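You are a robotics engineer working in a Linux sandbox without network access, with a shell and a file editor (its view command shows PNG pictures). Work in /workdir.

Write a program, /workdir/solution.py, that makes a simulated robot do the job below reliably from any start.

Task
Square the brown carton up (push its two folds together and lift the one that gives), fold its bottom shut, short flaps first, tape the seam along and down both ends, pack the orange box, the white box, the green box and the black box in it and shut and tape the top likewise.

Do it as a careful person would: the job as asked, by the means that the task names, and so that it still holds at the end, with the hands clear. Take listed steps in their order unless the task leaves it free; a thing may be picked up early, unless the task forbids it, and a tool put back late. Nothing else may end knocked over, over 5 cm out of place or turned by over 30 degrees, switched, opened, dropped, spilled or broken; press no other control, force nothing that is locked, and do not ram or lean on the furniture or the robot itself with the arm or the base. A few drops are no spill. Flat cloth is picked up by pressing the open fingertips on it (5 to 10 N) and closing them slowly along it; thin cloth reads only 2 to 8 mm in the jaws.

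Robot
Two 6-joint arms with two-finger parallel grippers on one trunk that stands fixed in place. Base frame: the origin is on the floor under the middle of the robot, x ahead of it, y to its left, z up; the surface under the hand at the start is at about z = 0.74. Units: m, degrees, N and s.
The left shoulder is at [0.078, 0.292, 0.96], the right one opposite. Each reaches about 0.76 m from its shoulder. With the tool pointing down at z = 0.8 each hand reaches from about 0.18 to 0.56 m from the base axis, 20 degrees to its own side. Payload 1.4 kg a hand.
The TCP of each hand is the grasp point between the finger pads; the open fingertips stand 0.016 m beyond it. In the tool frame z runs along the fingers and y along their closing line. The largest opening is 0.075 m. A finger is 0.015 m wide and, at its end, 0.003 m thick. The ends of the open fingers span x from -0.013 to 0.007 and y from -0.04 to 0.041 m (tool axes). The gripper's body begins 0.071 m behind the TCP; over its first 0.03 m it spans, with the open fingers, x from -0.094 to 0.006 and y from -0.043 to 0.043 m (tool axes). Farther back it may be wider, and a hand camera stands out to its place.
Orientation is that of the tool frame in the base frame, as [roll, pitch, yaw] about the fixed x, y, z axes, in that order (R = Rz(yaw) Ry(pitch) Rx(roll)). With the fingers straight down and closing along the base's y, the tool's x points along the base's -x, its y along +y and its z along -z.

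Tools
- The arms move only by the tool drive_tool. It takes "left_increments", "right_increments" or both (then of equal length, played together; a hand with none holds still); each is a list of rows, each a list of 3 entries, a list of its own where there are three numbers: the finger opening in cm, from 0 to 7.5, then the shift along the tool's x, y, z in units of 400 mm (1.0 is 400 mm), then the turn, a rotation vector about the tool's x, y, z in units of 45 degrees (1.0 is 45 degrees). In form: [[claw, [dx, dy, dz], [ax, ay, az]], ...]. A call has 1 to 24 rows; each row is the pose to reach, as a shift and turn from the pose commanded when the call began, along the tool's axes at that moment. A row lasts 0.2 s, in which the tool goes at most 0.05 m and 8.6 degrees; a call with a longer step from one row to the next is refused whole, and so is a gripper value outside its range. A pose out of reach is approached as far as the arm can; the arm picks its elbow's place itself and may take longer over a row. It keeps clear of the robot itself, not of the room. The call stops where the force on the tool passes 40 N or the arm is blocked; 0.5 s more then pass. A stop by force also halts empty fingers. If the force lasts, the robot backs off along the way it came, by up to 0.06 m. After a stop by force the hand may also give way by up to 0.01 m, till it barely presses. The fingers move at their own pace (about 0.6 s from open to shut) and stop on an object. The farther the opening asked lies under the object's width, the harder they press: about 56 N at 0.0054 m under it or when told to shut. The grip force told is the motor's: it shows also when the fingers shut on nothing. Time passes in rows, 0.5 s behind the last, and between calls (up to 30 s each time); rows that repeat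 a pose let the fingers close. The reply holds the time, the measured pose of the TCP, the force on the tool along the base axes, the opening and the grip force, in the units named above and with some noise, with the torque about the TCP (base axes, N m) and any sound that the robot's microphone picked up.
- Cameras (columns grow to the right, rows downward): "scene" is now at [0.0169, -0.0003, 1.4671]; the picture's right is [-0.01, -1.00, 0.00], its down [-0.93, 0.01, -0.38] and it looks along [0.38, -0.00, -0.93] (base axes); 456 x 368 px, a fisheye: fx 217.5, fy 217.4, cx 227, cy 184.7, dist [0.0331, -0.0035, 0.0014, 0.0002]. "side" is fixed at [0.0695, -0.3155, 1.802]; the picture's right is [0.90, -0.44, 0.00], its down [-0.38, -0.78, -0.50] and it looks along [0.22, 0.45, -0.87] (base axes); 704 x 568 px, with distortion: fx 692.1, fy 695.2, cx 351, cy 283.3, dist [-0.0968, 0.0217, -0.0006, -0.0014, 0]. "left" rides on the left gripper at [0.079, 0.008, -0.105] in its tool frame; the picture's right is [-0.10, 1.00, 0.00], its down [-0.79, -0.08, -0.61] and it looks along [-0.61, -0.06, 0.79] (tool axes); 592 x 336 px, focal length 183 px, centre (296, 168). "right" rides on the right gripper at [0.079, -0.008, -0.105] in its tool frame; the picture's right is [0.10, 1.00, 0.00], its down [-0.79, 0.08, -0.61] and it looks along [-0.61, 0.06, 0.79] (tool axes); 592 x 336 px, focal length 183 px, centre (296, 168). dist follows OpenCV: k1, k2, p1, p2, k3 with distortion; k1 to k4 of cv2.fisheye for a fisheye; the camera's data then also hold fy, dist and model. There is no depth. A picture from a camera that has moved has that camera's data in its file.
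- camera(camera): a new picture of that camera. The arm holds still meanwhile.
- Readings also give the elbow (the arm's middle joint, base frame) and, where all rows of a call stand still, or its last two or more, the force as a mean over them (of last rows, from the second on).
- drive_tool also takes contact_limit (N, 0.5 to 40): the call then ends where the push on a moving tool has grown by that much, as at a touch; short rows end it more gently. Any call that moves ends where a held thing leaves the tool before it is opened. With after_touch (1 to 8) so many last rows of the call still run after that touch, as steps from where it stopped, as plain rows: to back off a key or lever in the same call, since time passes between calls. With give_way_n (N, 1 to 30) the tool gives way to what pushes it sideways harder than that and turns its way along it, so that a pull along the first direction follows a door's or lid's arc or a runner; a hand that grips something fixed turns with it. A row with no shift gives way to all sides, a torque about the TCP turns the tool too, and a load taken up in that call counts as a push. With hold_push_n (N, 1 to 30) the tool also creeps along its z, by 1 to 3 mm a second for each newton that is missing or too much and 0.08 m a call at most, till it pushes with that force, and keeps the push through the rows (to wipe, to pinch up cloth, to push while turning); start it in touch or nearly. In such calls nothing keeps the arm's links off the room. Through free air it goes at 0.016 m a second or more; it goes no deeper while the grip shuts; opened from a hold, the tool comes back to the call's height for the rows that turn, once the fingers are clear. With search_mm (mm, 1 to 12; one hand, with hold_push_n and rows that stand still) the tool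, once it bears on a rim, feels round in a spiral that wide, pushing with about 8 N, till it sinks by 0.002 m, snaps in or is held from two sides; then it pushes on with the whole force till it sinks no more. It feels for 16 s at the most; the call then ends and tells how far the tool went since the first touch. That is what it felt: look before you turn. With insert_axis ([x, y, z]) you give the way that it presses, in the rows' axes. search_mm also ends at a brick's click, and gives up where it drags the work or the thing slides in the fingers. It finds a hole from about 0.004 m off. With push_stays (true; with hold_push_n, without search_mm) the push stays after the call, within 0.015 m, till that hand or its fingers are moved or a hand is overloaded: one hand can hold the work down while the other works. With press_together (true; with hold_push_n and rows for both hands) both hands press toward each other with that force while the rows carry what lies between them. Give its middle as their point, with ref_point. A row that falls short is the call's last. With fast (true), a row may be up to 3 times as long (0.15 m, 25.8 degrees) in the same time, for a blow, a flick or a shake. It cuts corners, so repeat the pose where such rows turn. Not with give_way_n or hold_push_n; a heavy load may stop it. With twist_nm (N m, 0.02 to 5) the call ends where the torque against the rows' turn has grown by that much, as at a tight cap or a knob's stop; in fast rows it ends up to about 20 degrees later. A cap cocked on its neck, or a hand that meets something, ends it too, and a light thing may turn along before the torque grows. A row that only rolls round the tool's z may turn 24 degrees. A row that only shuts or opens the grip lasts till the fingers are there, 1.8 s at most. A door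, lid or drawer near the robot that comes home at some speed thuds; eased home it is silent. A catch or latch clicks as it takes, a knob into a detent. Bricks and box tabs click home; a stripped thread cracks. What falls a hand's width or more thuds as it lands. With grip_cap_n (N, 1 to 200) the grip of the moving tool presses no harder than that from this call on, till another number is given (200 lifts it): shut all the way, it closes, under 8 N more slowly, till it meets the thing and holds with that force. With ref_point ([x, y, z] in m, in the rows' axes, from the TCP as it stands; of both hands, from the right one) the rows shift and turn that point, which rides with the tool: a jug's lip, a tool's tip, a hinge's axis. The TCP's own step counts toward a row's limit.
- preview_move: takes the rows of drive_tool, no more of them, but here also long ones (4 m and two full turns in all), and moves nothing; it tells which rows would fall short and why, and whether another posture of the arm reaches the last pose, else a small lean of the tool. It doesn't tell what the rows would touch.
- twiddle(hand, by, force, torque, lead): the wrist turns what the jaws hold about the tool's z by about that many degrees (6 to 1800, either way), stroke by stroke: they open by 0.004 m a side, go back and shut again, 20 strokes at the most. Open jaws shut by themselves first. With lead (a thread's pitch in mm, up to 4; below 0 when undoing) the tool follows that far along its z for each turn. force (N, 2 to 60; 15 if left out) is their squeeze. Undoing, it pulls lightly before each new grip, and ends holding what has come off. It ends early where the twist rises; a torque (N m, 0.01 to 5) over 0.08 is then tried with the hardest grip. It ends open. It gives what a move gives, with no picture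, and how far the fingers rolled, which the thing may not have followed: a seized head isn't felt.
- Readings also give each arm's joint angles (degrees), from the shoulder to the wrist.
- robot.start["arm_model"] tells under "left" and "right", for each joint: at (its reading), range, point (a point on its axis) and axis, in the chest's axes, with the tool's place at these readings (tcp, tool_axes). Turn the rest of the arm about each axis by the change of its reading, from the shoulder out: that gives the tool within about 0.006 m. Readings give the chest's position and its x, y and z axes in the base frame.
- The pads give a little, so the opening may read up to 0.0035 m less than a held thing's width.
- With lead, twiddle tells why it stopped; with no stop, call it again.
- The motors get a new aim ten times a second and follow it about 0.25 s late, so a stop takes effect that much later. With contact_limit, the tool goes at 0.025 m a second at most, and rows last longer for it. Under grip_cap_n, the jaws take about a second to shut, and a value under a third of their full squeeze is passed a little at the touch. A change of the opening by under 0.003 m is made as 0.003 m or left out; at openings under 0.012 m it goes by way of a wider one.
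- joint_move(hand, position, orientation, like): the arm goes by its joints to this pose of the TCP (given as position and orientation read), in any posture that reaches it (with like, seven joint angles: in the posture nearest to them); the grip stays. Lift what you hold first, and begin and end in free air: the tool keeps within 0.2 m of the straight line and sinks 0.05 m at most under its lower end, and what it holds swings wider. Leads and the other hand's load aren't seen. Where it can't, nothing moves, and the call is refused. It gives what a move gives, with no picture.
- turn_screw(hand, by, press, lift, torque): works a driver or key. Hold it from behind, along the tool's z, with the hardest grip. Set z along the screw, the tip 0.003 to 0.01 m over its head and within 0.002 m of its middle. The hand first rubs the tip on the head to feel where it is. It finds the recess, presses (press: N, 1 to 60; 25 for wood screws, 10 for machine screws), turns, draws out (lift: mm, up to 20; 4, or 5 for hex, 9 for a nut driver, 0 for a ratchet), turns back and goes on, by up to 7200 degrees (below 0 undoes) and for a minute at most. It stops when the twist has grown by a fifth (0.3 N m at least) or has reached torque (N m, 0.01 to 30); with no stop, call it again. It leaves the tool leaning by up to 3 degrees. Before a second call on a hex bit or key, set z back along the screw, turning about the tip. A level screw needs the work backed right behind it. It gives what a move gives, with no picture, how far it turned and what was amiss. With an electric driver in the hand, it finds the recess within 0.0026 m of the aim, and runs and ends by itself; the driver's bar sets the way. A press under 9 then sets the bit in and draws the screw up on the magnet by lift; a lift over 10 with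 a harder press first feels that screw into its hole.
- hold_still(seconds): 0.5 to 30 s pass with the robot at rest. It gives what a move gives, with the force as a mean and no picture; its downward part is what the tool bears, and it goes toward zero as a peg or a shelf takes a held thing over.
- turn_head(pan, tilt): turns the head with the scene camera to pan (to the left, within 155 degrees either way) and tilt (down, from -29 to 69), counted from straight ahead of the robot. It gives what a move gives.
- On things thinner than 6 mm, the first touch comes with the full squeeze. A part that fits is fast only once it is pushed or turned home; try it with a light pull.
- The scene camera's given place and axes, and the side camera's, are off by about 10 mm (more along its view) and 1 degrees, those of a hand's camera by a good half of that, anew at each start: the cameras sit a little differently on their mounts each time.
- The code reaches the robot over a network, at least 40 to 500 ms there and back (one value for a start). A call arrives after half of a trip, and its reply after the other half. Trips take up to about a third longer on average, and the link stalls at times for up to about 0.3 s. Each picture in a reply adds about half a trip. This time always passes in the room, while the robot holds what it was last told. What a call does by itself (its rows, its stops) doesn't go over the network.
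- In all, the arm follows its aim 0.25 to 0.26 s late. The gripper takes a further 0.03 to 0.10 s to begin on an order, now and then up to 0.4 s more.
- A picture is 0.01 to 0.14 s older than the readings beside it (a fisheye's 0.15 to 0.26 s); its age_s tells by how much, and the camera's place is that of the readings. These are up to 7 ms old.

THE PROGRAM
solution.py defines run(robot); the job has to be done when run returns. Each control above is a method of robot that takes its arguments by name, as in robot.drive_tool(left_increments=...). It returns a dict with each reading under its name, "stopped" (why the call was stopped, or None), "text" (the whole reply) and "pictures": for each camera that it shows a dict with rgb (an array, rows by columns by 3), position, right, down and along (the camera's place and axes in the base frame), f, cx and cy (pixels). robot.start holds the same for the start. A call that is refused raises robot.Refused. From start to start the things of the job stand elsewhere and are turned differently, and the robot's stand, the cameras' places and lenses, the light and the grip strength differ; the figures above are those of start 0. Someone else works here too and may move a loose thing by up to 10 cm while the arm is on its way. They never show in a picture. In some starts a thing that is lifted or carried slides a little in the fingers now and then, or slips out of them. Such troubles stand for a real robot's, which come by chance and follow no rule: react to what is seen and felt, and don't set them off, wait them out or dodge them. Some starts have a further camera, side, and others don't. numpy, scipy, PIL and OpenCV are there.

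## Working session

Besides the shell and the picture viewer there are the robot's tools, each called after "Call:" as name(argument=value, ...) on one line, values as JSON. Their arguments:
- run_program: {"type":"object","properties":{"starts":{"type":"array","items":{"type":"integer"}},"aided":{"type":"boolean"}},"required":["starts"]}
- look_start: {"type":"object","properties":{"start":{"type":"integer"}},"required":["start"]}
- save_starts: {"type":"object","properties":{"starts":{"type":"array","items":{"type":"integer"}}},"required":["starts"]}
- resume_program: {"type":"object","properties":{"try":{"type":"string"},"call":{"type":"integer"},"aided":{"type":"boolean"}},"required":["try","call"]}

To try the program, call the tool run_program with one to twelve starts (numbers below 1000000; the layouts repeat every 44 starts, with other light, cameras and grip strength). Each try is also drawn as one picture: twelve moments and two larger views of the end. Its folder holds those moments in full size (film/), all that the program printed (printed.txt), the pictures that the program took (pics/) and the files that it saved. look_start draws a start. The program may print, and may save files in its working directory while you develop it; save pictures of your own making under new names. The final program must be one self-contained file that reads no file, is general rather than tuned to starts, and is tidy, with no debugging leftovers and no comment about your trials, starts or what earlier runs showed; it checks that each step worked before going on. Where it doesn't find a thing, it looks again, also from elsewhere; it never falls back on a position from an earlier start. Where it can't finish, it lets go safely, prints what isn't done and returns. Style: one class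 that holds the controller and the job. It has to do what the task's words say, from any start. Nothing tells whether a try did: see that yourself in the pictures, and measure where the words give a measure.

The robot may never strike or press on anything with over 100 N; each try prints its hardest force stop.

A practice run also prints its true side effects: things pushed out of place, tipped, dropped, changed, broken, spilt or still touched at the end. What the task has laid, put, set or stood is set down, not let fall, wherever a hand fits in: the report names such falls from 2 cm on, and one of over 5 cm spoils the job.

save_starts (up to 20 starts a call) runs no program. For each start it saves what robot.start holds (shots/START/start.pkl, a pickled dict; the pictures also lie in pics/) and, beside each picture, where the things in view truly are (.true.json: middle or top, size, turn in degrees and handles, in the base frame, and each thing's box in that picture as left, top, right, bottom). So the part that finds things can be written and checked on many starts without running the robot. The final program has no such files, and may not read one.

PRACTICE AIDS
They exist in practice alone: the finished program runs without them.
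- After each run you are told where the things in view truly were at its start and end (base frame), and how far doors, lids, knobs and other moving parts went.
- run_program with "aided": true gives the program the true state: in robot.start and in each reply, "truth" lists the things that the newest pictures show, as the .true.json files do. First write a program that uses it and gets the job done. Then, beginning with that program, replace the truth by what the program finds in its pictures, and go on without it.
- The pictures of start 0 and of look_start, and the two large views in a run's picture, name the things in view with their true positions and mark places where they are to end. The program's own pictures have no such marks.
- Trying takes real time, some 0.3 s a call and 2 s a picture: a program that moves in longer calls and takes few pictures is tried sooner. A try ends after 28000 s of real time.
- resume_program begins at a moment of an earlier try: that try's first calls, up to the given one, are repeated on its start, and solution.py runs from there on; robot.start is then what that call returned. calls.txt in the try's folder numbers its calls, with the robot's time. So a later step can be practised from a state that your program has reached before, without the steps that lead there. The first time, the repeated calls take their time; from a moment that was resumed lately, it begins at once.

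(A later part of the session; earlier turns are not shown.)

```bash
cd /workdir && cat src/d_makeup.py
```

```text
    # ---- Squaring the carton up and standing it on end ----

    def at_fold(self, hand, flat, inset, height, force=(0, 0), lean=25, along=0, roll=0):
        """The aim for shut fingers at their side of the flat carton; the force is given inward and upward."""
        frame, side = rot(Z, flat[2]), SIDE[hand]
        point = vec(*flat[:2], self.floor[hand] + height) + frame @ (along, side * (HALF_FLAT - inset), 0)
        return self.poke(hand, point, facing(hand, lean, 0, flat[2], roll),
                         frame @ (0, -side * force[0], force[1]), tip_on)

    def sole(self, hand):
        """The height of the lowest corner of the shut fingers."""
        position, axes = self.pose(hand)
        return position[2] - tip_on(0 * Z, axes)[0][2]

    def flank(self, flat, heights, **style):
        """Sets the shut fingers down beside the folds, feels for the table and takes them to some heights over it."""
        def beside(gap, height=None):
            return {hand: self.at_fold(hand, flat, -gap, height or heights[hand], **style) for hand in HANDS}
        self.floor = dict.fromkeys(HANDS, TABLE)
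        self.swing(**beside(0.018, 0.1))
        self.move(**beside(0.018, 0.04), hold=1)
        self.confirm_carton()
        self.settle(**beside(0.018, 0.016), tries=1)
        self.move(**beside(0.018, -0.008), step=0.004, hold=2)
        touched = {hand: self.sole(hand) + 0.001 for hand in HANDS}
        self.floor = dict(touched)
        for gap in (0.018, 0.013, 0.009, 0.006):
            self.move(**beside(gap), hold=1)
            errors = {hand: touched[hand] + heights[hand] - self.sole(hand) for hand in HANDS}
            self.floor = {hand: self.floor[hand] + 0.7 * errors[hand] for hand in HANDS}

    def shift_flat(self, flat, goal):
        """Slides the flat carton to another (x, y, yaw) between the fingertips."""
        nearest = flat[0] - HALF_FLAT * abs(np.sin(np.radians(flat[2])))
        style = dict(lean=15, along=0.085 if nearest < 0.29 else 0)

        def stage(place, inset, force, height=0.002):
            return {hand: self.at_fold(hand, place, inset, height, (force, 0), **style) for hand in HANDS}
        self.flank(flat, dict.fromkeys(HANDS, 0.002), **style)
        self.follow([stage(flat, 0, 2), stage(flat, 0, 7)], step=0.004, hold=1)
        self.follow([stage(place, 0, 7) for place in np.linspace(flat, goal, 7)[1:]], step=0.012, hold=1)
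        self.follow([stage(goal, 0, 0), stage(goal, -0.012, 0, 0.004)], step=0.006)
        self.follow([stage(goal, -0.02, 0, 0.1)])

    def open_flat(self, flat):
        """Pushes the folds together and leads the right one up, over and back to square."""
        def left(force, lean=25):
            return self.at_fold(LEFT, flat, -0.003, 0.002, (force, -0.15 * force), lean)

        def right(angle, force):
            cos, sin = np.cos(np.radians(angle)), np.sin(np.radians(angle))
            out = np.interp(angle, (30, 90, 145), (WIDTH, 0.118, 0.108))
            if angle < 90:
                return self.at_fold(RIGHT, flat, WIDTH * (1 - cos), 0.002 + WIDTH * (sin - 1) + out,
                                    (force, force * WIDTH * sin / (LENGTH + WIDTH * cos)))
            return self.at_fold(RIGHT, flat, WIDTH - 0.002 - out * cos, 0.002 + out * sin, (force * sin, force * cos))

        def lifted(force, height=0.035):
            return self.at_fold(RIGHT, flat, -0.002, height, (force, force * (height - 0.005) / 0.32))

        self.flank(flat, {LEFT: 0.002, RIGHT: 0.005})
        self.move([left(1), left(8)], [lifted(1, 0.005), lifted(8, 0.005)], step=0.006, hold=1)
        with contextlib.suppress(Stopped):
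            for forces in ((8, 12), (16, 20), (23, 27)):
                self.move([left(force) for force in forces], [lifted(force) for force in forces], step=0.008, hold=2)
        arc = ((17, 12, 25), (22, 8, 25), (35, 6, 28), (45, 4, 31), (60, 3, 35))
        self.follow([{LEFT: left(force, lean), RIGHT: right(angle, force)} for angle, force, lean in arc], step=0.01, hold=1)
        if np.linalg.norm(self.tip(LEFT) - self.tip(RIGHT)) > 0.305:
            self.move(left(4), [right(angle, 4) for angle in (40, 20, 3)], step=0.01)
            raise Failure('the carton did not open')
        self.move([left(3, 40)], [right(angle, 3) for angle in (75, 90, 100, 110)], step=0.01, hold=1)
        self.move([self.at_fold(LEFT, flat, -0.05, 0.05, lean=40), self.at_fold(LEFT, flat, -0.09, 0.2)], step=0.03)
        for angle in (120, 128, 133, 137, 141):
            self.move(right=right(angle, 3), step=0.008, hold=2)
            if angle > 130 and np.linalg.norm(self.force(RIGHT)) > 12:
                break
        self.wait(20)
        self.move(right=[self.at_fold(RIGHT, flat, WIDTH - 0.002 - 0.097 * np.cos(angle), 0.002 + 0.097 * np.sin(angle))
                         for angle in np.radians(range(135, 69, -13))], step=0.01)
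        self.move(right=self.at_fold(RIGHT, flat, 0.06, 0.2))

    def square_up(self):
        """Brings the flat carton to the middle, clear of the gun, and opens it into a tube."""
        for _ in range(3):
            flat = self.find_flat()
            goal = vec(np.clip(flat[0], 0.35, 0.43), self.gun_place[1] - 0.375, 0)
            if np.all(np.abs(flat - goal) < (0.02, 0.025, 8)):
                self.open_flat(flat)
                self.park(*HANDS)
                self.find_tube()
                self.flat = None
                return
            self.shift_flat(flat, goal)
            self.park(*HANDS)
        raise Failure('the flat carton could not be brought to the middle')

    def find_tube(self):
        """The (x, y, yaw) of the opened carton, which either lies on its side or stands on its flaps."""
        return self.seek_carton('opened carton', [functools.partial(lying, fold=90), on_flaps],
                                ((*self.spot[:2], 0), 0.14, 36), ((*self.spot[:2], 0), 0.24, 90))

    def find_carton(self, stance, *states):
        """The (centre, axes) of the carton standing on_flaps or upright, with its upper flaps in one of some states."""
        shapes = [functools.partial(stance, upper=flaps) for flaps in states]
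        x, y, yaw = self.seek_carton('standing carton', shapes, (self.spot, 0.14, 36), (self.spot, 0.24, 90))
        return frame_of(self.solids, yaw)

    def place_carton(self, stance, *states):
        """The same, after bringing the carton to its spot if it stands too far off that."""
        for _ in range(4):
            centre, frame = self.find_carton(stance, *states)
            place = vec(*centre[:2], bearing(frame[:, 0]))
            if np.all(np.abs(place - self.spot) < (0.022, 0.022, 6)):
                return centre, frame
            crosswise = vec(0, 0, 90 * round((place[2] - 8) / 90))
            self.slide_carton(place - crosswise, self.spot - crosswise, LENGTH if crosswise.any() else WIDTH,
                              centre[2] - TABLE + 0.025)
        raise Failure('the carton could not be brought to its spot')

    def slide_carton(self, start, goal, width, height):
        """Takes the carton by two opposite walls from one (x, y, yaw) toward another, just clear of the mat."""
        start, goal = vec(*start, width), vec(*goal[:2], np.clip(goal[2], -45, 61), width)
        along = np.clip(0.35 - start[0] + width / 2 * abs(np.sin(np.radians(start[2]))), 0, 0.03)
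        self.pinch(start, along, height)
        self.follow([self.at_walls(place, along, height + 0.012, force=5) for place in np.linspace(start, goal, 5)]
                    + [self.at_walls(goal, along, height - 0.002, force=5)], step=0.008, hold=1)
        self.unpinch(goal)

    def flap_hold(self, yaw, tilt):
        """The right hand's axes on the right long flap of a carton whose seam has some yaw."""
        return facing(RIGHT, 20, tilt, yaw - 90, -90)

    def stand_up(self):
        """Lifts the lying tube by its upper bottom flap, so that it hangs bottom up, and stands it on its spot."""
        (x, y, yaw), spot = self.find_tube(), self.spot
        if self.shape is on_flaps:
            return
        if not 0.33 < x < 0.47 or yaw > 15:
            self.slide_carton((x, y, yaw), (0.39, spot[1], 0), LENGTH, 0.07)
            x, y, yaw = self.find_tube()
        frame = rot(Z, yaw)
        grasp = vec(x, y, TABLE + 0.006 + WIDTH) + frame @ (0.025 - HINGES[0] - FLAP, -0.01, 0)
        axes = self.flap_hold(yaw + 90, 50)
        before = grasp - 0.03 * axes[:, 2]
        self.swing(right=(before + 0.07 * Z, axes, OPEN))
        self.move(right=(before, axes), step=0.02, hold=1)
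        self.confirm_carton()
        self.move(right=(grasp, axes), step=0.02, hold=1)
        rise = frame @ (0.01, 0, 0.034)
        self.move(right=[(grasp + rise * share, axes, OPEN * (1 - share)) for share in np.arange(1, 7) / 6], hold=3)
        if self.opening(RIGHT) < 0.002:
            raise Failure('the flap was missed')
        start, end = (grasp + rise) * (1, 1, 0), vec(*spot[:2], 0) + rot(Z, spot[2]) @ (0.012, -WIDTH / 2 - 0.003, 0)
        way = ((0, 0, 0.965, 45), (0.15, 0, 1.0, 30), (0.45, 0.2, 1.005, 12), (0.85, 0.7, 0.99, -3), (1, 1, 0.975, -9))
        self.move(right=[(start + (end - start) * share + height * Z, self.flap_hold(np.interp(turn, (0, 1), (yaw + 90, spot[2])), tilt))
                         for share, turn, height, tilt in way], step=0.02, hold=1)
        self.move(right=(end + 0.954 * Z, self.flap_hold(spot[2], -9)), step=0.004, hold=2)
        self.grip(RIGHT, 4)
        self.move(right=self.shifted(RIGHT, -0.07 * self.aim[RIGHT][1][:, 2]))
        self.park(RIGHT)
        self.find_carton(on_flaps, ALL_UP)

    def at_walls(self, walls, x, z, gap=0, force=0, twists=(0, 0)):
        """The aims for both hands' shut fingers on two opposite walls, given by their (x, y, yaw, distance)."""
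        frame = rot(Z, walls[2])
        return {hand: self.poke(hand, vec(*walls[:2], TABLE) + frame @ (x, side * (walls[3] / 2 + 0.008 + gap), z),
                                rot(frame[:, 1], twist) @ facing(hand, 42, 15, np.clip(walls[2], -20, 30) + 20 * side),
                                frame @ (0, -side * force, 0.06 * force))
                for (hand, side), twist in zip(SIDE.items(), twists)}

    def pinch(self, walls, x, z):
        """Takes the carton between the fingertips, some way along its walls and over the table."""
        self.swing(**self.at_walls(walls, x, 0.2, 0.04))
        self.move(**self.at_walls(walls, x, z, 0.025), hold=1)
        self.confirm_carton()
        self.settle(**self.at_walls(walls, x, z, 0.008))
        self.follow([self.at_walls(walls, x, z, force=force) for force in (1, 5)], step=0.004, hold=1)

    def unpinch(self, walls):
        x, _, z = ((self.tip(LEFT) + self.tip(RIGHT)) / 2 - (*walls[:2], TABLE)) @ rot(Z, walls[2])
        self.follow([self.at_walls(walls, x, z + rise, gap, force) for rise, gap, force in
                     ((-0.001, 0, 1), (0, 0.012, 0), (0.02, 0.04, 0))], step=0.008)
        self.follow([self.at_walls(walls, x, 0.22, 0.05)])
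        self.park(*HANDS)

    def find_stance(self):
        """Tells how the carton with its taped bottom stands: on_flaps, on_end or upright."""
        def find(view):
            (place, score), (_, on_end_score) = (fit_carton(view, stance, self.spot, 0.18, 36) for stance in (upright, on_end))
            if max(score, on_end_score) < 0.7:
                return None
            if on_end_score > score - 0.15:
                return on_end
            return on_flaps if tape_cover(view, frame_of(on_flaps(*place), place[2]), SEAM) > 0.6 else upright
        return self.seek('standing carton', find)

    def roll_over(self, stance):
        """Pinches the long walls off centre, lifts till the carton swings round, and rolls it onto its bottom."""
        back, inward, half = 0.024, 0.034, LENGTH / 2 + CARD
        radius = np.hypot(half + back, inward + HINGES[0] + CARD / 2)
        x, z = (-back, HINGES[0] + FLAP - inward) if stance is on_flaps else (-inward, half + back)
        centre, frame = self.find_carton(stance, SHUT if stance is on_flaps else ALL_UP)
        start, walls = vec(*centre[:2], bearing(frame[:, 0]), WIDTH), vec(*self.spot, WIDTH)
        self.pinch(start, x, z)
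        for share in (0.35, 0.65, 1):
            self.follow([self.at_walls(start, x + 0.02 * share, z + (radius + 0.035 - z) * share, force=5)], step=0.01, hold=1)
        # Twisting the fingertips against each other frees the carton from their friction.
        self.follow([self.at_walls(walls, -half - 0.005, radius + 0.035, force=5, twists=twists)
                     for twists in ((0, 0), (-12, 24), (24, -12), (24, 24))], step=0.015, hold=8)

        def rolled(angles):
            return [self.at_walls(walls, radius * np.sin(np.radians(angle)) - half, radius * np.cos(np.radians(angle)),
                                  force=5, twists=[np.interp(angle, (20, 45), (24, 0))] * 2) for angle in angles]
        self.follow([self.at_walls(walls, -half - 0.005, radius + 0.01, force=5, twists=(24, 24)),
                     *rolled(range(15, 44, 7))], step=0.008)
        with contextlib.suppress(Stopped):
            self.follow(rolled(range(48, 69, 5)), step=0.003, contact_limit=10)
        self.unpinch(walls)

    def turn_over(self):
        if (stance := self.find_stance()) is not upright:
            self.roll_over(stance)
            if self.find_stance() is not upright:
                raise Failure('the carton did not turn over')

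    # ---- Flaps ----

    def at_flap(self, hand, carton, wall, angle, axes, force=0, out=0.05, off=0.003, along=0, across=0):
        """The aim for a fingertip that presses on the outside of an upper flap, folded in by an angle."""
        centre, frame = carton
        normal = frame @ rot(Z, 90 * wall) @ -Y
        hinge = centre + normal * ((WIDTH, LENGTH)[wall % 2] + CARD) / 2 + HINGES[wall] * Z
        fold = rot(np.cross(Z, normal), -angle)
        point = hinge + fold @ (out * Z + off * normal) + along * frame[:, wall % 2]
        return self.poke(hand, point, axes, across * frame[:, 1] - force * fold @ normal)

    def at_short_flap(self, hand, carton, angle, force=0, out=None, **where):
        """The left hand works on the far short flap and the right one on the near one, their pushes head on."""
        wall, leans, roll = (1, (25, 15, -2), 0) if hand == LEFT else (3, (28, 18, 1), -10)
        axes = facing(hand, np.interp(angle, (100, 135, 165), leans), 12.5, bearing(-carton[1][:, 1]), roll)
        out = out or np.interp(angle, (100, 135), (0.05, 0.04))
        return self.at_flap(hand, carton, wall, angle, axes, force, out, along=0.02, **where)

    def at_long_flap(self, hand, carton, angle, force=0, out=0.048, off=0.004, **where):
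        wall, tilt, skew = (2, np.interp(angle, (10, 60), (15, 6)), 0) if hand == LEFT else (0, 15, -10)
        axes = facing(hand, np.interp(angle, (10, 90), (65, 42)), tilt, bearing(carton[1][:, 0]) + skew)
        return self.at_flap(hand, carton, wall, angle, axes, force, out, off, 0.008, **where)

    def push_short_flaps(self, stage, seconds):
        """Folds both short flaps at once through stage(angle, force), and holds them at the end."""
        self.swing(**stage(0, out=0.11, off=0.035))
        self.move(**stage(0, off=0.02), hold=1)
        self.confirm_carton()
        self.settle(**stage(0, off=0.009))
        self.follow([stage(angle, np.interp(angle, (0, 25, 120, 165), (0, 2.5, 2.5, 4.5))) for angle in range(0, 166, 15)],
                    step=0.007, hold=1)
        self.wait(seconds)

    def true_up(self):
        """Pushes the standing tube's sharp corners together till it is square; tells where it then stands."""
        def stage(gap, z=0.01):
            return {hand: self.poke(hand, centre + frame @ (side * (LENGTH / 2 + CARD + gap), -side * across, z),
                                    facing(hand, 32, 12, bearing(-frame[:, 1]), -35 * (hand == RIGHT)), -0.5 * side * frame[:, 0],
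                                    functools.partial(tip_on, normal=side * frame[:, 0])) for hand, side in SIDE.items()}
        for depth in (0.003, 0.005, 0.007, 0.009):
            centre, frame = self.place_carton(on_flaps, ALL_UP, HALF_IN, SHORT_IN)
            if abs(self.skew) < 4.5:
                return centre, frame
            across = 0.05 * np.sign(self.skew)
            self.swing(**stage(0.035, 0.15))
            self.move(**stage(0.025), hold=1)
            self.confirm_carton()
            self.settle(**stage(0.016))
            self.move(**stage(-depth), step=0.003, hold=1)
            self.follow([stage(0.025), stage(0.035, 0.15)], step=0.02)
            self.park(*HANDS)
        raise Failure('the carton stays out of square')

    def fold_short_flaps(self):
        """Folds both short bottom flaps in, and far enough down that they stay level."""
        carton = self.true_up()

        def stage(*push, **where):
            return {hand: self.at_short_flap(hand, carton, *push, **where) for hand in HANDS}
        self.push_short_flaps(stage, 3)
        self.follow([stage(angle) for angle in range(150, 59, -15)], step=0.012)
        self.move(**stage(60, out=0.07, off=0.09))
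        self.park(*HANDS)

    def reach_long_flaps(self, carton, *hands):
        def stage(**where):
            return {hand: self.at_long_flap(hand, carton, 0, **where) for hand in hands}
        self.swing(**stage(out=0.13, off=0.05))
        self.move(**stage(off=0.035), hold=1)
        if hands == HANDS:
            self.confirm_carton()
        self.settle(**stage(off=0.018), tolerance=0.002)

    def push_long_flap(self, hand, carton, steadying):
        """Folds a long flap flat; steadying(across) aims the other hand, which takes up the sideways push."""
        for group in (((-10, 0), (0, 1), (10, 4), (20, 6)), ((30, 6), (45, 5)), ((60, 5), (75, 5), (90, 5))):
            self.follow([{hand: self.at_long_flap(hand, carton, angle, force, 0.05),
                          OTHER[hand]: steadying(force * np.cos(np.radians(angle)))} for angle, force in group],
                        step=0.006, hold=1)
            if np.linalg.norm(self.pose(hand)[0] - self.at_long_flap(hand, carton, group[-1][0], 0, 0.05)[0]) > 0.02:
                raise Failure('a long flap did not fold')

    def fold_long_flaps(self, carton, steadying, retreat):
        """Folds the left long flap while the right hand steadies the carton, holds it down, and folds the right one."""
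        def holding(rise, across=0):
            return self.at_long_flap(LEFT, carton, 90, 12, 0.05, 0.004 + rise, across=-across)
        self.push_long_flap(LEFT, carton, steadying)
        rise = self.bear_down(LEFT, holding, 14)
        self.move(right=retreat, step=0.012)
        self.reach_long_flaps(carton, RIGHT)
        self.push_long_flap(RIGHT, carton, functools.partial(holding, rise))
        self.wait(8)
        self.follow([{hand: self.at_long_flap(hand, carton, angle) for hand in HANDS} for angle in (90, 75, 60, 45, 30)],
                    step=0.01)
        self.move(**{hand: self.at_long_flap(hand, carton, 30, out=0.09, off=0.05) for hand in HANDS})
        self.park(*HANDS)

    def fold_bottom(self):
        self.fold_short_flaps()
        carton = self.place_carton(on_flaps, SHORT_IN)
        self.reach_long_flaps(carton, *HANDS)
        self.fold_long_flaps(carton, lambda across: self.at_long_flap(RIGHT, carton, 3.5 * across - 8, across, 0.038),
                             self.at_long_flap(RIGHT, carton, 0, off=0.035))

    def fold_top(self):
        """The boxes stop the near short flap from taking a set, so the right hand holds it down for the first long flap."""
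        carton = self.place_carton(upright, ALL_UP, HALF_IN, (0, 95, 0, 60))
        far = functools.partial(self.at_short_flap, LEFT, carton)

        def near(angle, force=0, **where):
            axes = facing(RIGHT, 0, np.interp(angle, (30, 90), (45, 32)), bearing(carton[1][:, 0]) + 12)
            return self.at_flap(RIGHT, carton, 3, min(angle, 95), axes, force, along=-0.022, **where)

        def holding(rise, across=0):
            return near(95, 10, off=0.003 + rise, across=across)
        self.push_short_flaps(lambda *push, **where: {LEFT: far(*push, **where), RIGHT: near(*push, **where)}, 4)
        self.move([far(angle) for angle in range(150, 59, -15)], step=0.012)
        self.move(far(60, out=0.07, off=0.09))
        rise = self.bear_down(RIGHT, holding, 16)
        self.reach_long_flaps(carton, LEFT)
        self.fold_long_flaps(carton, functools.partial(holding, rise),
                             [near(95), near(90, off=0.03), near(90, out=0.02, off=0.11)])
```

```bash
cd /workdir && cat src/e_tape.py src/g_job.py src/z_end.py
```

```text
    # ---- The tape gun. A hold is the pose of the left hand in the gun's frame. ----

    TAPING_HOLD = (vec(-0.062, -0.017, 0), rot(X, 180))
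    SHIFTING_HOLDS = [(vec(-0.085, -0.017, 0.002), rot(Z, turn) @ rot(Y, -tilt) @ DOWN)
                      for turn, tilt in ((0, 0), (180, 0), (0, 15), (180, 15), (0, 30), (0, 42))]

    def find_gun(self):
        def find(view):
            for guess, reach, turn in ((self.gun_place, 0.14, 30), ((0.44, 0.2, 0), 0.36, 180)):
                for shape in (gun_lying, gun_overturned):
                    if guess is not None and (found := locate(view, shape, 'red', guess, reach, turn))[1] > 0.55:
                        return found[0], shape
            return None
        self.gun_place, self.gun_shape = self.seek('tape gun', find)

    def at_lying_gun(self, place, hold, rise=0):
        frame = rot(Z, place[2])
        return vec(*place[:2], TABLE + GUN[2] / 2 + rise) + frame @ hold[0], frame @ hold[1]

    def holds_gun(self):
        return self.claw[LEFT] == 0 and abs(self.opening(LEFT) - 0.022) < 0.005

    def grasp_gun(self, hold):
        """Grips the lying gun, after a last look at it from close by."""
        middle, axes = self.at_lying_gun(self.gun_place, (vec(-0.04, -0.01, 0), hold[1]))
        self.swing((*self.reaching(LEFT, lambda axes: (middle - 0.16 * axes[:, 2], axes), axes, 2), 6), hold=2)
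        view = self.look(LEFT)
        self.gun_place, [(points, matched)] = fit_outline(lambda x: (self.gun_shape(*x), [view]), self.gun_place,
                                                          (0.01, 0.01, 4), 'red', (14, 6, 3))
        if matched < 0.5 * max(points, 30):
            raise Failure('the tape gun is not where it was')
        position, axes = self.at_lying_gun(self.gun_place, hold)
        self.move((position - 0.05 * axes[:, 2], axes))
        self.settle((position, axes))
        self.grip(LEFT, 0, grip_cap_n=200)
        if not self.holds_gun():
            raise Failure('the tape gun was missed')
        self.gun_hold, self.burden[LEFT] = hold, (GUN_WEIGHT * Z, (GUN_MIDDLE - hold[0]) @ hold[1])

    def check_hold(self):
        """Looks how far the gun has slid and turned in the fingers."""
        view, (position, axes), (grasp, grasp_axes) = self.look(LEFT), self.pose(LEFT), self.gun_hold

        def hold(slip):
            return grasp + (slip[0], 0, slip[1]), rot(Y, slip[2]) @ grasp_axes

        def build(slip):
            gun = axes @ hold(slip)[1].T
            return gun_solids(position - gun @ hold(slip)[0], gun), [view]
        slip, [(points, matched)] = fit_outline(build, np.zeros(3), (0.006, 0.003, 4), 'red', (24, 12, 6, 3))
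        if matched > 0.5 * points:
            self.gun_hold = hold(slip)

    def release_gun(self, position, axes):
        """Sets the gun down from just over the mat and takes the hand away."""
        self.settle((position + 0.015 * Z, axes), tolerance=0.002, tries=2)
        self.move((position - 0.003 * Z, axes), step=0.004, hold=1)
        self.burden[LEFT] = None
        self.move((position, axes), hold=2)
        self.grip(LEFT, 6, grip_cap_n=200)
        self.move([(position - 0.05 * axes[:, 2], axes), (position - 0.05 * axes[:, 2] + 0.06 * Z, axes)])
        self.park(LEFT)

    def plan_shift(self, goal):
        """The best (cost, hold, poses) for taking the lying gun to a goal, or as far toward it as the arm can."""
        plans = []
        for (rank, hold), laps in itertools.product(enumerate(self.SHIFTING_HOLDS), (0, -360, 360)):
            (start, axes), (end, _) = (self.at_lying_gun(place, hold) for place in (self.gun_place, goal))
            turn = wrap(goal[2] - self.gun_place[2], 360) + laps
            way = [(start + (end - start) * share, rot(Z, turn * share) @ axes) for share in np.linspace(0, 1, 13)]
            poses = list(itertools.takewhile(lambda pose: self.margin(LEFT, pose) > 3, way))
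            if len(poses) > 1 and abs(turn) < 270 and clearance(way[0], 0.06, [bounds(self.solids)]) > 0.003:
                plans.append((abs(turn) / 100 + rank / 10 + (len(way) - len(poses)) / 3, hold, poses))
        if not plans:
            raise Failure('the tape gun is out of reach')
        return cheapest(plans)

    def right_gun(self):
        """Lifts the overturned gun by its end in a loose grip till it hangs, and lays it down the other way round."""
        def at(x, z, tilt):
            return vec(x, y, TABLE + z), facing(LEFT, 0, tilt)
        self.grasp_gun((vec(-0.112, -0.017, -0.006), rot(Y, -36) @ DOWN))
        (x, y, _), length = self.aim[LEFT][0], 0.286
        self.burden[LEFT] = GUN_WEIGHT / 2 * Z, 0 * Z
        self.grip(LEFT, 0, grip_cap_n=10)
        self.move([at(0.44 + (x - 0.44) * np.cos(angle), 0.025 + length * np.sin(angle), 36 + 10 * angle)
                   for angle in np.radians(range(10, 91, 10))], step=0.015, hold=4)
        self.grip(LEFT, 0, grip_cap_n=200)
        way = [at(0.325 + length * np.sin(angle), 0.008 + 0.021 * np.sin(angle) + length * np.cos(angle), 32 - 4.5 * angle)
               for angle in np.radians(range(20, 91, 10))]
        self.move([(way[0][0] + 0.025 * Z, way[0][1]), way[0]], step=0.01)
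        self.grip(LEFT, 0, grip_cap_n=10)
        self.move(way[:-1], step=0.015)
        self.release_gun(*way[-1])
        self.gun_place = vec(0.48, y, 180)

    def shift_gun(self, goal):
        """Takes the gun, just clear of the mat, to some (x, y, yaw); if it lies by the carton, to the left first."""
        for _ in range(8):
            self.find_gun()
            x, y, yaw = self.gun_place
            aim = goal if self.gun_shape is gun_lying else vec(0.46, self.gun_home[1], 0)
            if np.hypot(x - aim[0], y - aim[1]) > 0.02 or abs(wrap(yaw - aim[2], 360)) > 8:
                _, hold, poses = self.plan_shift(vec(x, aim[1], yaw) if y < self.spot[1] + 0.17 else aim)
                self.grasp_gun(hold)
                self.move([(position + 0.015 * Z, axes) for position, axes in poses], step=0.012)
                self.release_gun(*poses[-1])
                self.gun_place = vec(*placed(-hold[0] @ hold[1], *poses[-1])[:2], bearing((poses[-1][1] @ hold[1].T)[:, 0]))
            elif self.gun_shape is gun_overturned:
                self.right_gun()
            else:
                return
        raise Failure('the tape gun could not be brought to its place')

    def carry_gun(self, by_way_of, goal):
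        """Turns the gun evenly to a pose of the hand, while its roller goes there by way of some point."""
        (start, axes), roller = self.aim[LEFT], self.roller_in_hand()
        points = np.array([placed(roller, start, axes), by_way_of, placed(roller, *goal)])
        poses = []
        for share in np.linspace(0, 1, 11)[1:]:
            turning = axes @ turned(turn_between(axes, goal[1]) * share)
            poses.append(([np.interp(share, (0, 0.6, 1), values) for values in points.T] - turning @ roller, turning))
        self.move(poses, step=0.03, hold=1)

    def put_gun_down(self):
        """Lays the gun back where it was taken from, passing to the left of the carton."""
        pose = self.at_lying_gun(self.gun_place, self.gun_hold)
        height = max(placed(self.roller_in_hand(), *self.aim[LEFT])[2] - 0.05, TABLE + 0.07)
        self.carry_gun(vec(0.38, self.spot[1] + 0.19, height), (pose[0] + 0.03 * Z, pose[1]))
        self.release_gun(*pose)

    # ---- Taping ----

    def roller_in_hand(self):
        return (ROLLER - self.gun_hold[0]) @ self.gun_hold[1]

    def roller(self, carton):
        """Where the roller is in the carton's frame."""
        return (placed(self.roller_in_hand(), *self.pose(LEFT)) - carton[0]) @ carton[1]

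    def at_seam(self, carton, point, lean, force=0 * Z):
        """The left hand's aim for the roller at a point of the carton's frame, with the gun leaning ahead."""
        (centre, frame), (grasp, axes) = carton, self.gun_hold
        gun = frame @ rot(Y, lean) @ np.c_[-Z, -X, Y]
        pose = centre + frame @ point + gun @ (grasp - ROLLER), gun @ axes
        return self.pushing(LEFT, pose, frame @ force, self.roller_in_hand())

    def on_lid(self, carton, x, y, height, force=0, lean=41):
        """The aim for the right hand's shut fingers, their sloping backs lying across the seam and pressing down."""
        centre, frame = carton
        point = centre + frame @ (x, y, HINGES[0] + CARD / 2 + height)
        return (*self.reaching(RIGHT, lambda axes: self.pushing(RIGHT, tip_on(point, axes), -force * Z),
                               facing(RIGHT, lean, 6, bearing(frame[:, 0]), 90), 3), 0)

    def hold_flaps(self, carton):
        """Presses both long flaps down on the far half of the seam."""
        lid = functools.partial(self.on_lid, carton, 0.062)
        self.swing(right=lid(0.024, 0.085))
        self.settle(right=lid(0.024, 0.05), tries=2)
        self.confirm_carton()
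        self.move(right=[lid(0.024, 0.036, 2), lid(0.022, 0.02, 7), lid(0.019, 0.008, 10)], step=0.008)
        self.bear_down(RIGHT, lambda rise: lid(0.018, rise, 12), 13)

    def brace(self, carton):
        """Takes the right hand off the seam and presses on the carton beside it."""
        lid = functools.partial(self.on_lid, carton, 0.01, -0.052, lean=38)
        self.move(right=[self.on_lid(carton, *place) for place in (
            (0.062, 0.018, 0), (0.066, 0.01, 0.025, 0, 46), (0.05, -0.052, 0.025, 0, 46))], step=0.015)
        self.settle(right=lid(0.012), tries=2)
        self.move(right=lid(0), step=0.006)
        self.bear_down(RIGHT, lambda rise: lid(rise, 12), 12)

    def draw(self, carton, x, z, ahead=0, down=0):
        """Aims the roller at a point of the seam's plane with some force; tells the (x, z) that it has got to."""
        self.steer -= 0.6 * self.roller(carton)[1]
        lean = np.interp(x, (-0.04, 0.08), (15, 42))
        self.move(self.at_seam(carton, vec(x, self.steer, z), lean, vec(ahead, 0, -down)), step=0.008, hold=1)
        x, y, z = self.roller(carton)
        if abs(y) > 0.025:
            raise Failure('the roller left the seam')
        return x, z

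    def start_tape(self, carton):
        """Sticks the tape on the near end and draws it up, round the edge and a third of the way along."""
        end, top = ROLLER_WAY
        self.move([self.at_seam(carton, vec(-0.13, 0, height), 15) for height in (0.07, -0.005)], step=0.025)
        self.settle(self.at_seam(carton, vec(-end - 0.012, 0, 0), 15))
        self.steer = 0
        self.draw(carton, -end, 0, 2)
        wall = np.median([self.draw(carton, -end, height, 5)[0] for height in np.arange(0, 0.04, 0.009)])
        for height in np.arange(0.04, top + 0.028, 0.004):
            if self.draw(carton, -end, height, 3.3 + 100 * max(height - top, 0))[0] > wall + 0.013:
                break
        else:
            raise Failure('the roller is caught at the near end')
        self.steer = 0
        for x in np.linspace(wall + 0.018, -0.04, 5):
            if self.draw(carton, x, top, down=7)[1] < top - 0.02:
                raise Failure('the roller fell back off the lid')

    def finish_tape(self, carton):
        """Draws the tape on to the far edge and down that end."""
        end, top = ROLLER_WAY
        lid = np.median([self.draw(carton, x, top, down=7)[1] for x in np.linspace(self.roller(carton)[0], 0.08, 7)[1:]])
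        for x in np.arange(0.085, end + 0.036, 0.005):
            x, z = self.draw(carton, x, top, down=6)
            if z < lid - 0.005 and x > end - 0.01:
                break
        else:
            raise Failure('the roller is caught at the far end')
        self.draw(carton, end + 0.002, lid - 0.022)
        self.draw(carton, end, lid - 0.022, -2.5, 0.5)
        for height in np.linspace(lid - 0.022, 0.008, 4):
            self.heard = ''
            self.draw(carton, end, height, -5, 0.5)

    def cut_tape(self, carton):
        """Rocks the gun back till its blade parts the tape, and takes both hands away."""
        lean = 42
        while 'snap' not in self.heard and lean > 26:
            lean -= 4
            self.move(self.at_seam(carton, vec(ROLLER_WAY[0], self.steer, 0.008), lean, -4 * X), hold=1)
        self.move([self.at_seam(carton, vec(*point), lean) for *point, lean in (
            (0.135, 0, 0.008, lean), (0.15, 0, 0.03, 24), (0.16, 0, 0.06, 15), (0.15, 0.05, 0.075, 10),
            (0.11, 0.125, 0.06, 10))], step=0.015)
        self.move(right=self.on_lid(carton, 0.01, -0.07, 0.07))
        self.park(RIGHT)

    def inspect_tape(self, stance):
        """Looks at the lid and at both ends for the tape."""
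        centre, frame = carton = self.find_carton(stance, SHUT)
        yaw, end = bearing(frame[:, 0]), LENGTH / 2 + CARD
        covers = [tape_cover(self.look('scene'), carton, SEAM)]
        poses = {LEFT: (centre + frame @ (0.18, 0.09, 0.062), facing(LEFT, 33, -10, yaw, -140), OPEN),
                 RIGHT: (centre + frame @ (-0.088, -0.086, 0.076), facing(RIGHT, 30, 33, yaw, 34), OPEN)}
        raised = {hand: (position + 0.05 * Z, *rest) for hand, (position, *rest) in poses.items()}
        self.swing(**raised)
        self.move(**poses, hold=2)
        for hand in HANDS:
            covers.append(tape_cover(self.look(hand), carton, [(SIDE[hand] * end, z) for z in np.linspace(0.036, 0.014, 8)]))
        self.move(**raised)
        self.park(*HANDS)
        if min(covers) < 0.85:
            self.taped = None
            raise Failure('the tape does not cover the seam and both ends')

    def tape_seam(self, stance):
        """Tapes the seam on top of the carton, along and down both ends.

        The gun is first turned on the mat, since the far end needs a hold that its place of rest doesn't allow.
        """
        if self.taped is not stance:
            self.shift_gun(vec(0.41, max(self.gun_home[1] - 0.065, self.spot[1] + 0.29), -105))
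            self.hold_flaps(self.place_carton(stance, CREASED, SHUT))
            carton = self.find_carton(stance, SHUT)
            self.grasp_gun(self.TAPING_HOLD)
            self.move([self.shifted(LEFT, height * Z) for height in (0.01, 0.03)], step=0.02)
            self.carry_gun(placed(vec(-0.03, 0.135, 0.085), *carton), self.at_seam(carton, vec(-0.125, 0.02, 0.085), 15))
            self.check_hold()
            self.start_tape(carton)
            self.brace(carton)
            self.finish_tape(carton)
            self.taped = stance
            self.cut_tape(carton)
            self.put_gun_down()
        self.inspect_tape(stance)

    # ---- The job ----

    def let_go(self):
        """Sets down what the hands hold and takes them clear."""
        gun_aloft = self.burden[LEFT] and self.holds_gun() and self.pose(LEFT)[0][2] > TABLE + 0.06
        if not gun_aloft:
            self.burden[LEFT] = None
            for hand in HANDS:
                if self.claw[hand] == 0 and self.opening(hand) > 0.002:
                    with contextlib.suppress(Stopped):
                        self.lower(hand, 0.25, 5, 0.005)
                    self.grip(hand, self.opening(hand) * 100 + 1.2)
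        self.back_off(*HANDS)
        self.park(RIGHT)
        if gun_aloft:
            self.put_gun_down()
        self.park(LEFT)

    def attempt(self, step):
        """Carries out a step, again from its beginning if it fails; tells the last failure, or None."""
        for _ in range(6):
            try:
                return step()
            except (Failure, self.robot.Refused) as error:
                failure = error
                with contextlib.suppress(Failure, self.robot.Refused):
                    self.let_go()
        return failure

    def steps(self):
        return [('calibrating the arms', self.calibrate),
                ('finding the things', self.take_stock),
                ('clearing the boxes off the mat', self.line_boxes_up),
                ('squaring the carton up', self.square_up),
                ('standing it on end', self.stand_up),
                ('folding the bottom shut', self.fold_bottom),
                ('taping the bottom', functools.partial(self.tape_seam, on_flaps)),
                ('turning the carton over', self.turn_over),
                *((f'packing the {colour} box', functools.partial(self.pack_box, colour, berth))
                  for colour, berth in zip(BOXES, self.BERTHS)),
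                ('folding the top shut', self.fold_top),
                ('taping the top', functools.partial(self.tape_seam, upright)),
                ('putting the tape gun back', lambda: self.shift_gun(self.gun_home))]

    def run(self):
        steps = self.steps()
        for i, (_, step) in enumerate(steps):
            if failure := self.attempt(step):
                print(f'Stopped, as {failure}. Not done: ' + ', '.join(name for name, _ in steps[i:]) + '.')
                return
        print('The carton is packed, and shut and taped at both ends.')


def run(robot):
    CartonPacker(robot).run()
```

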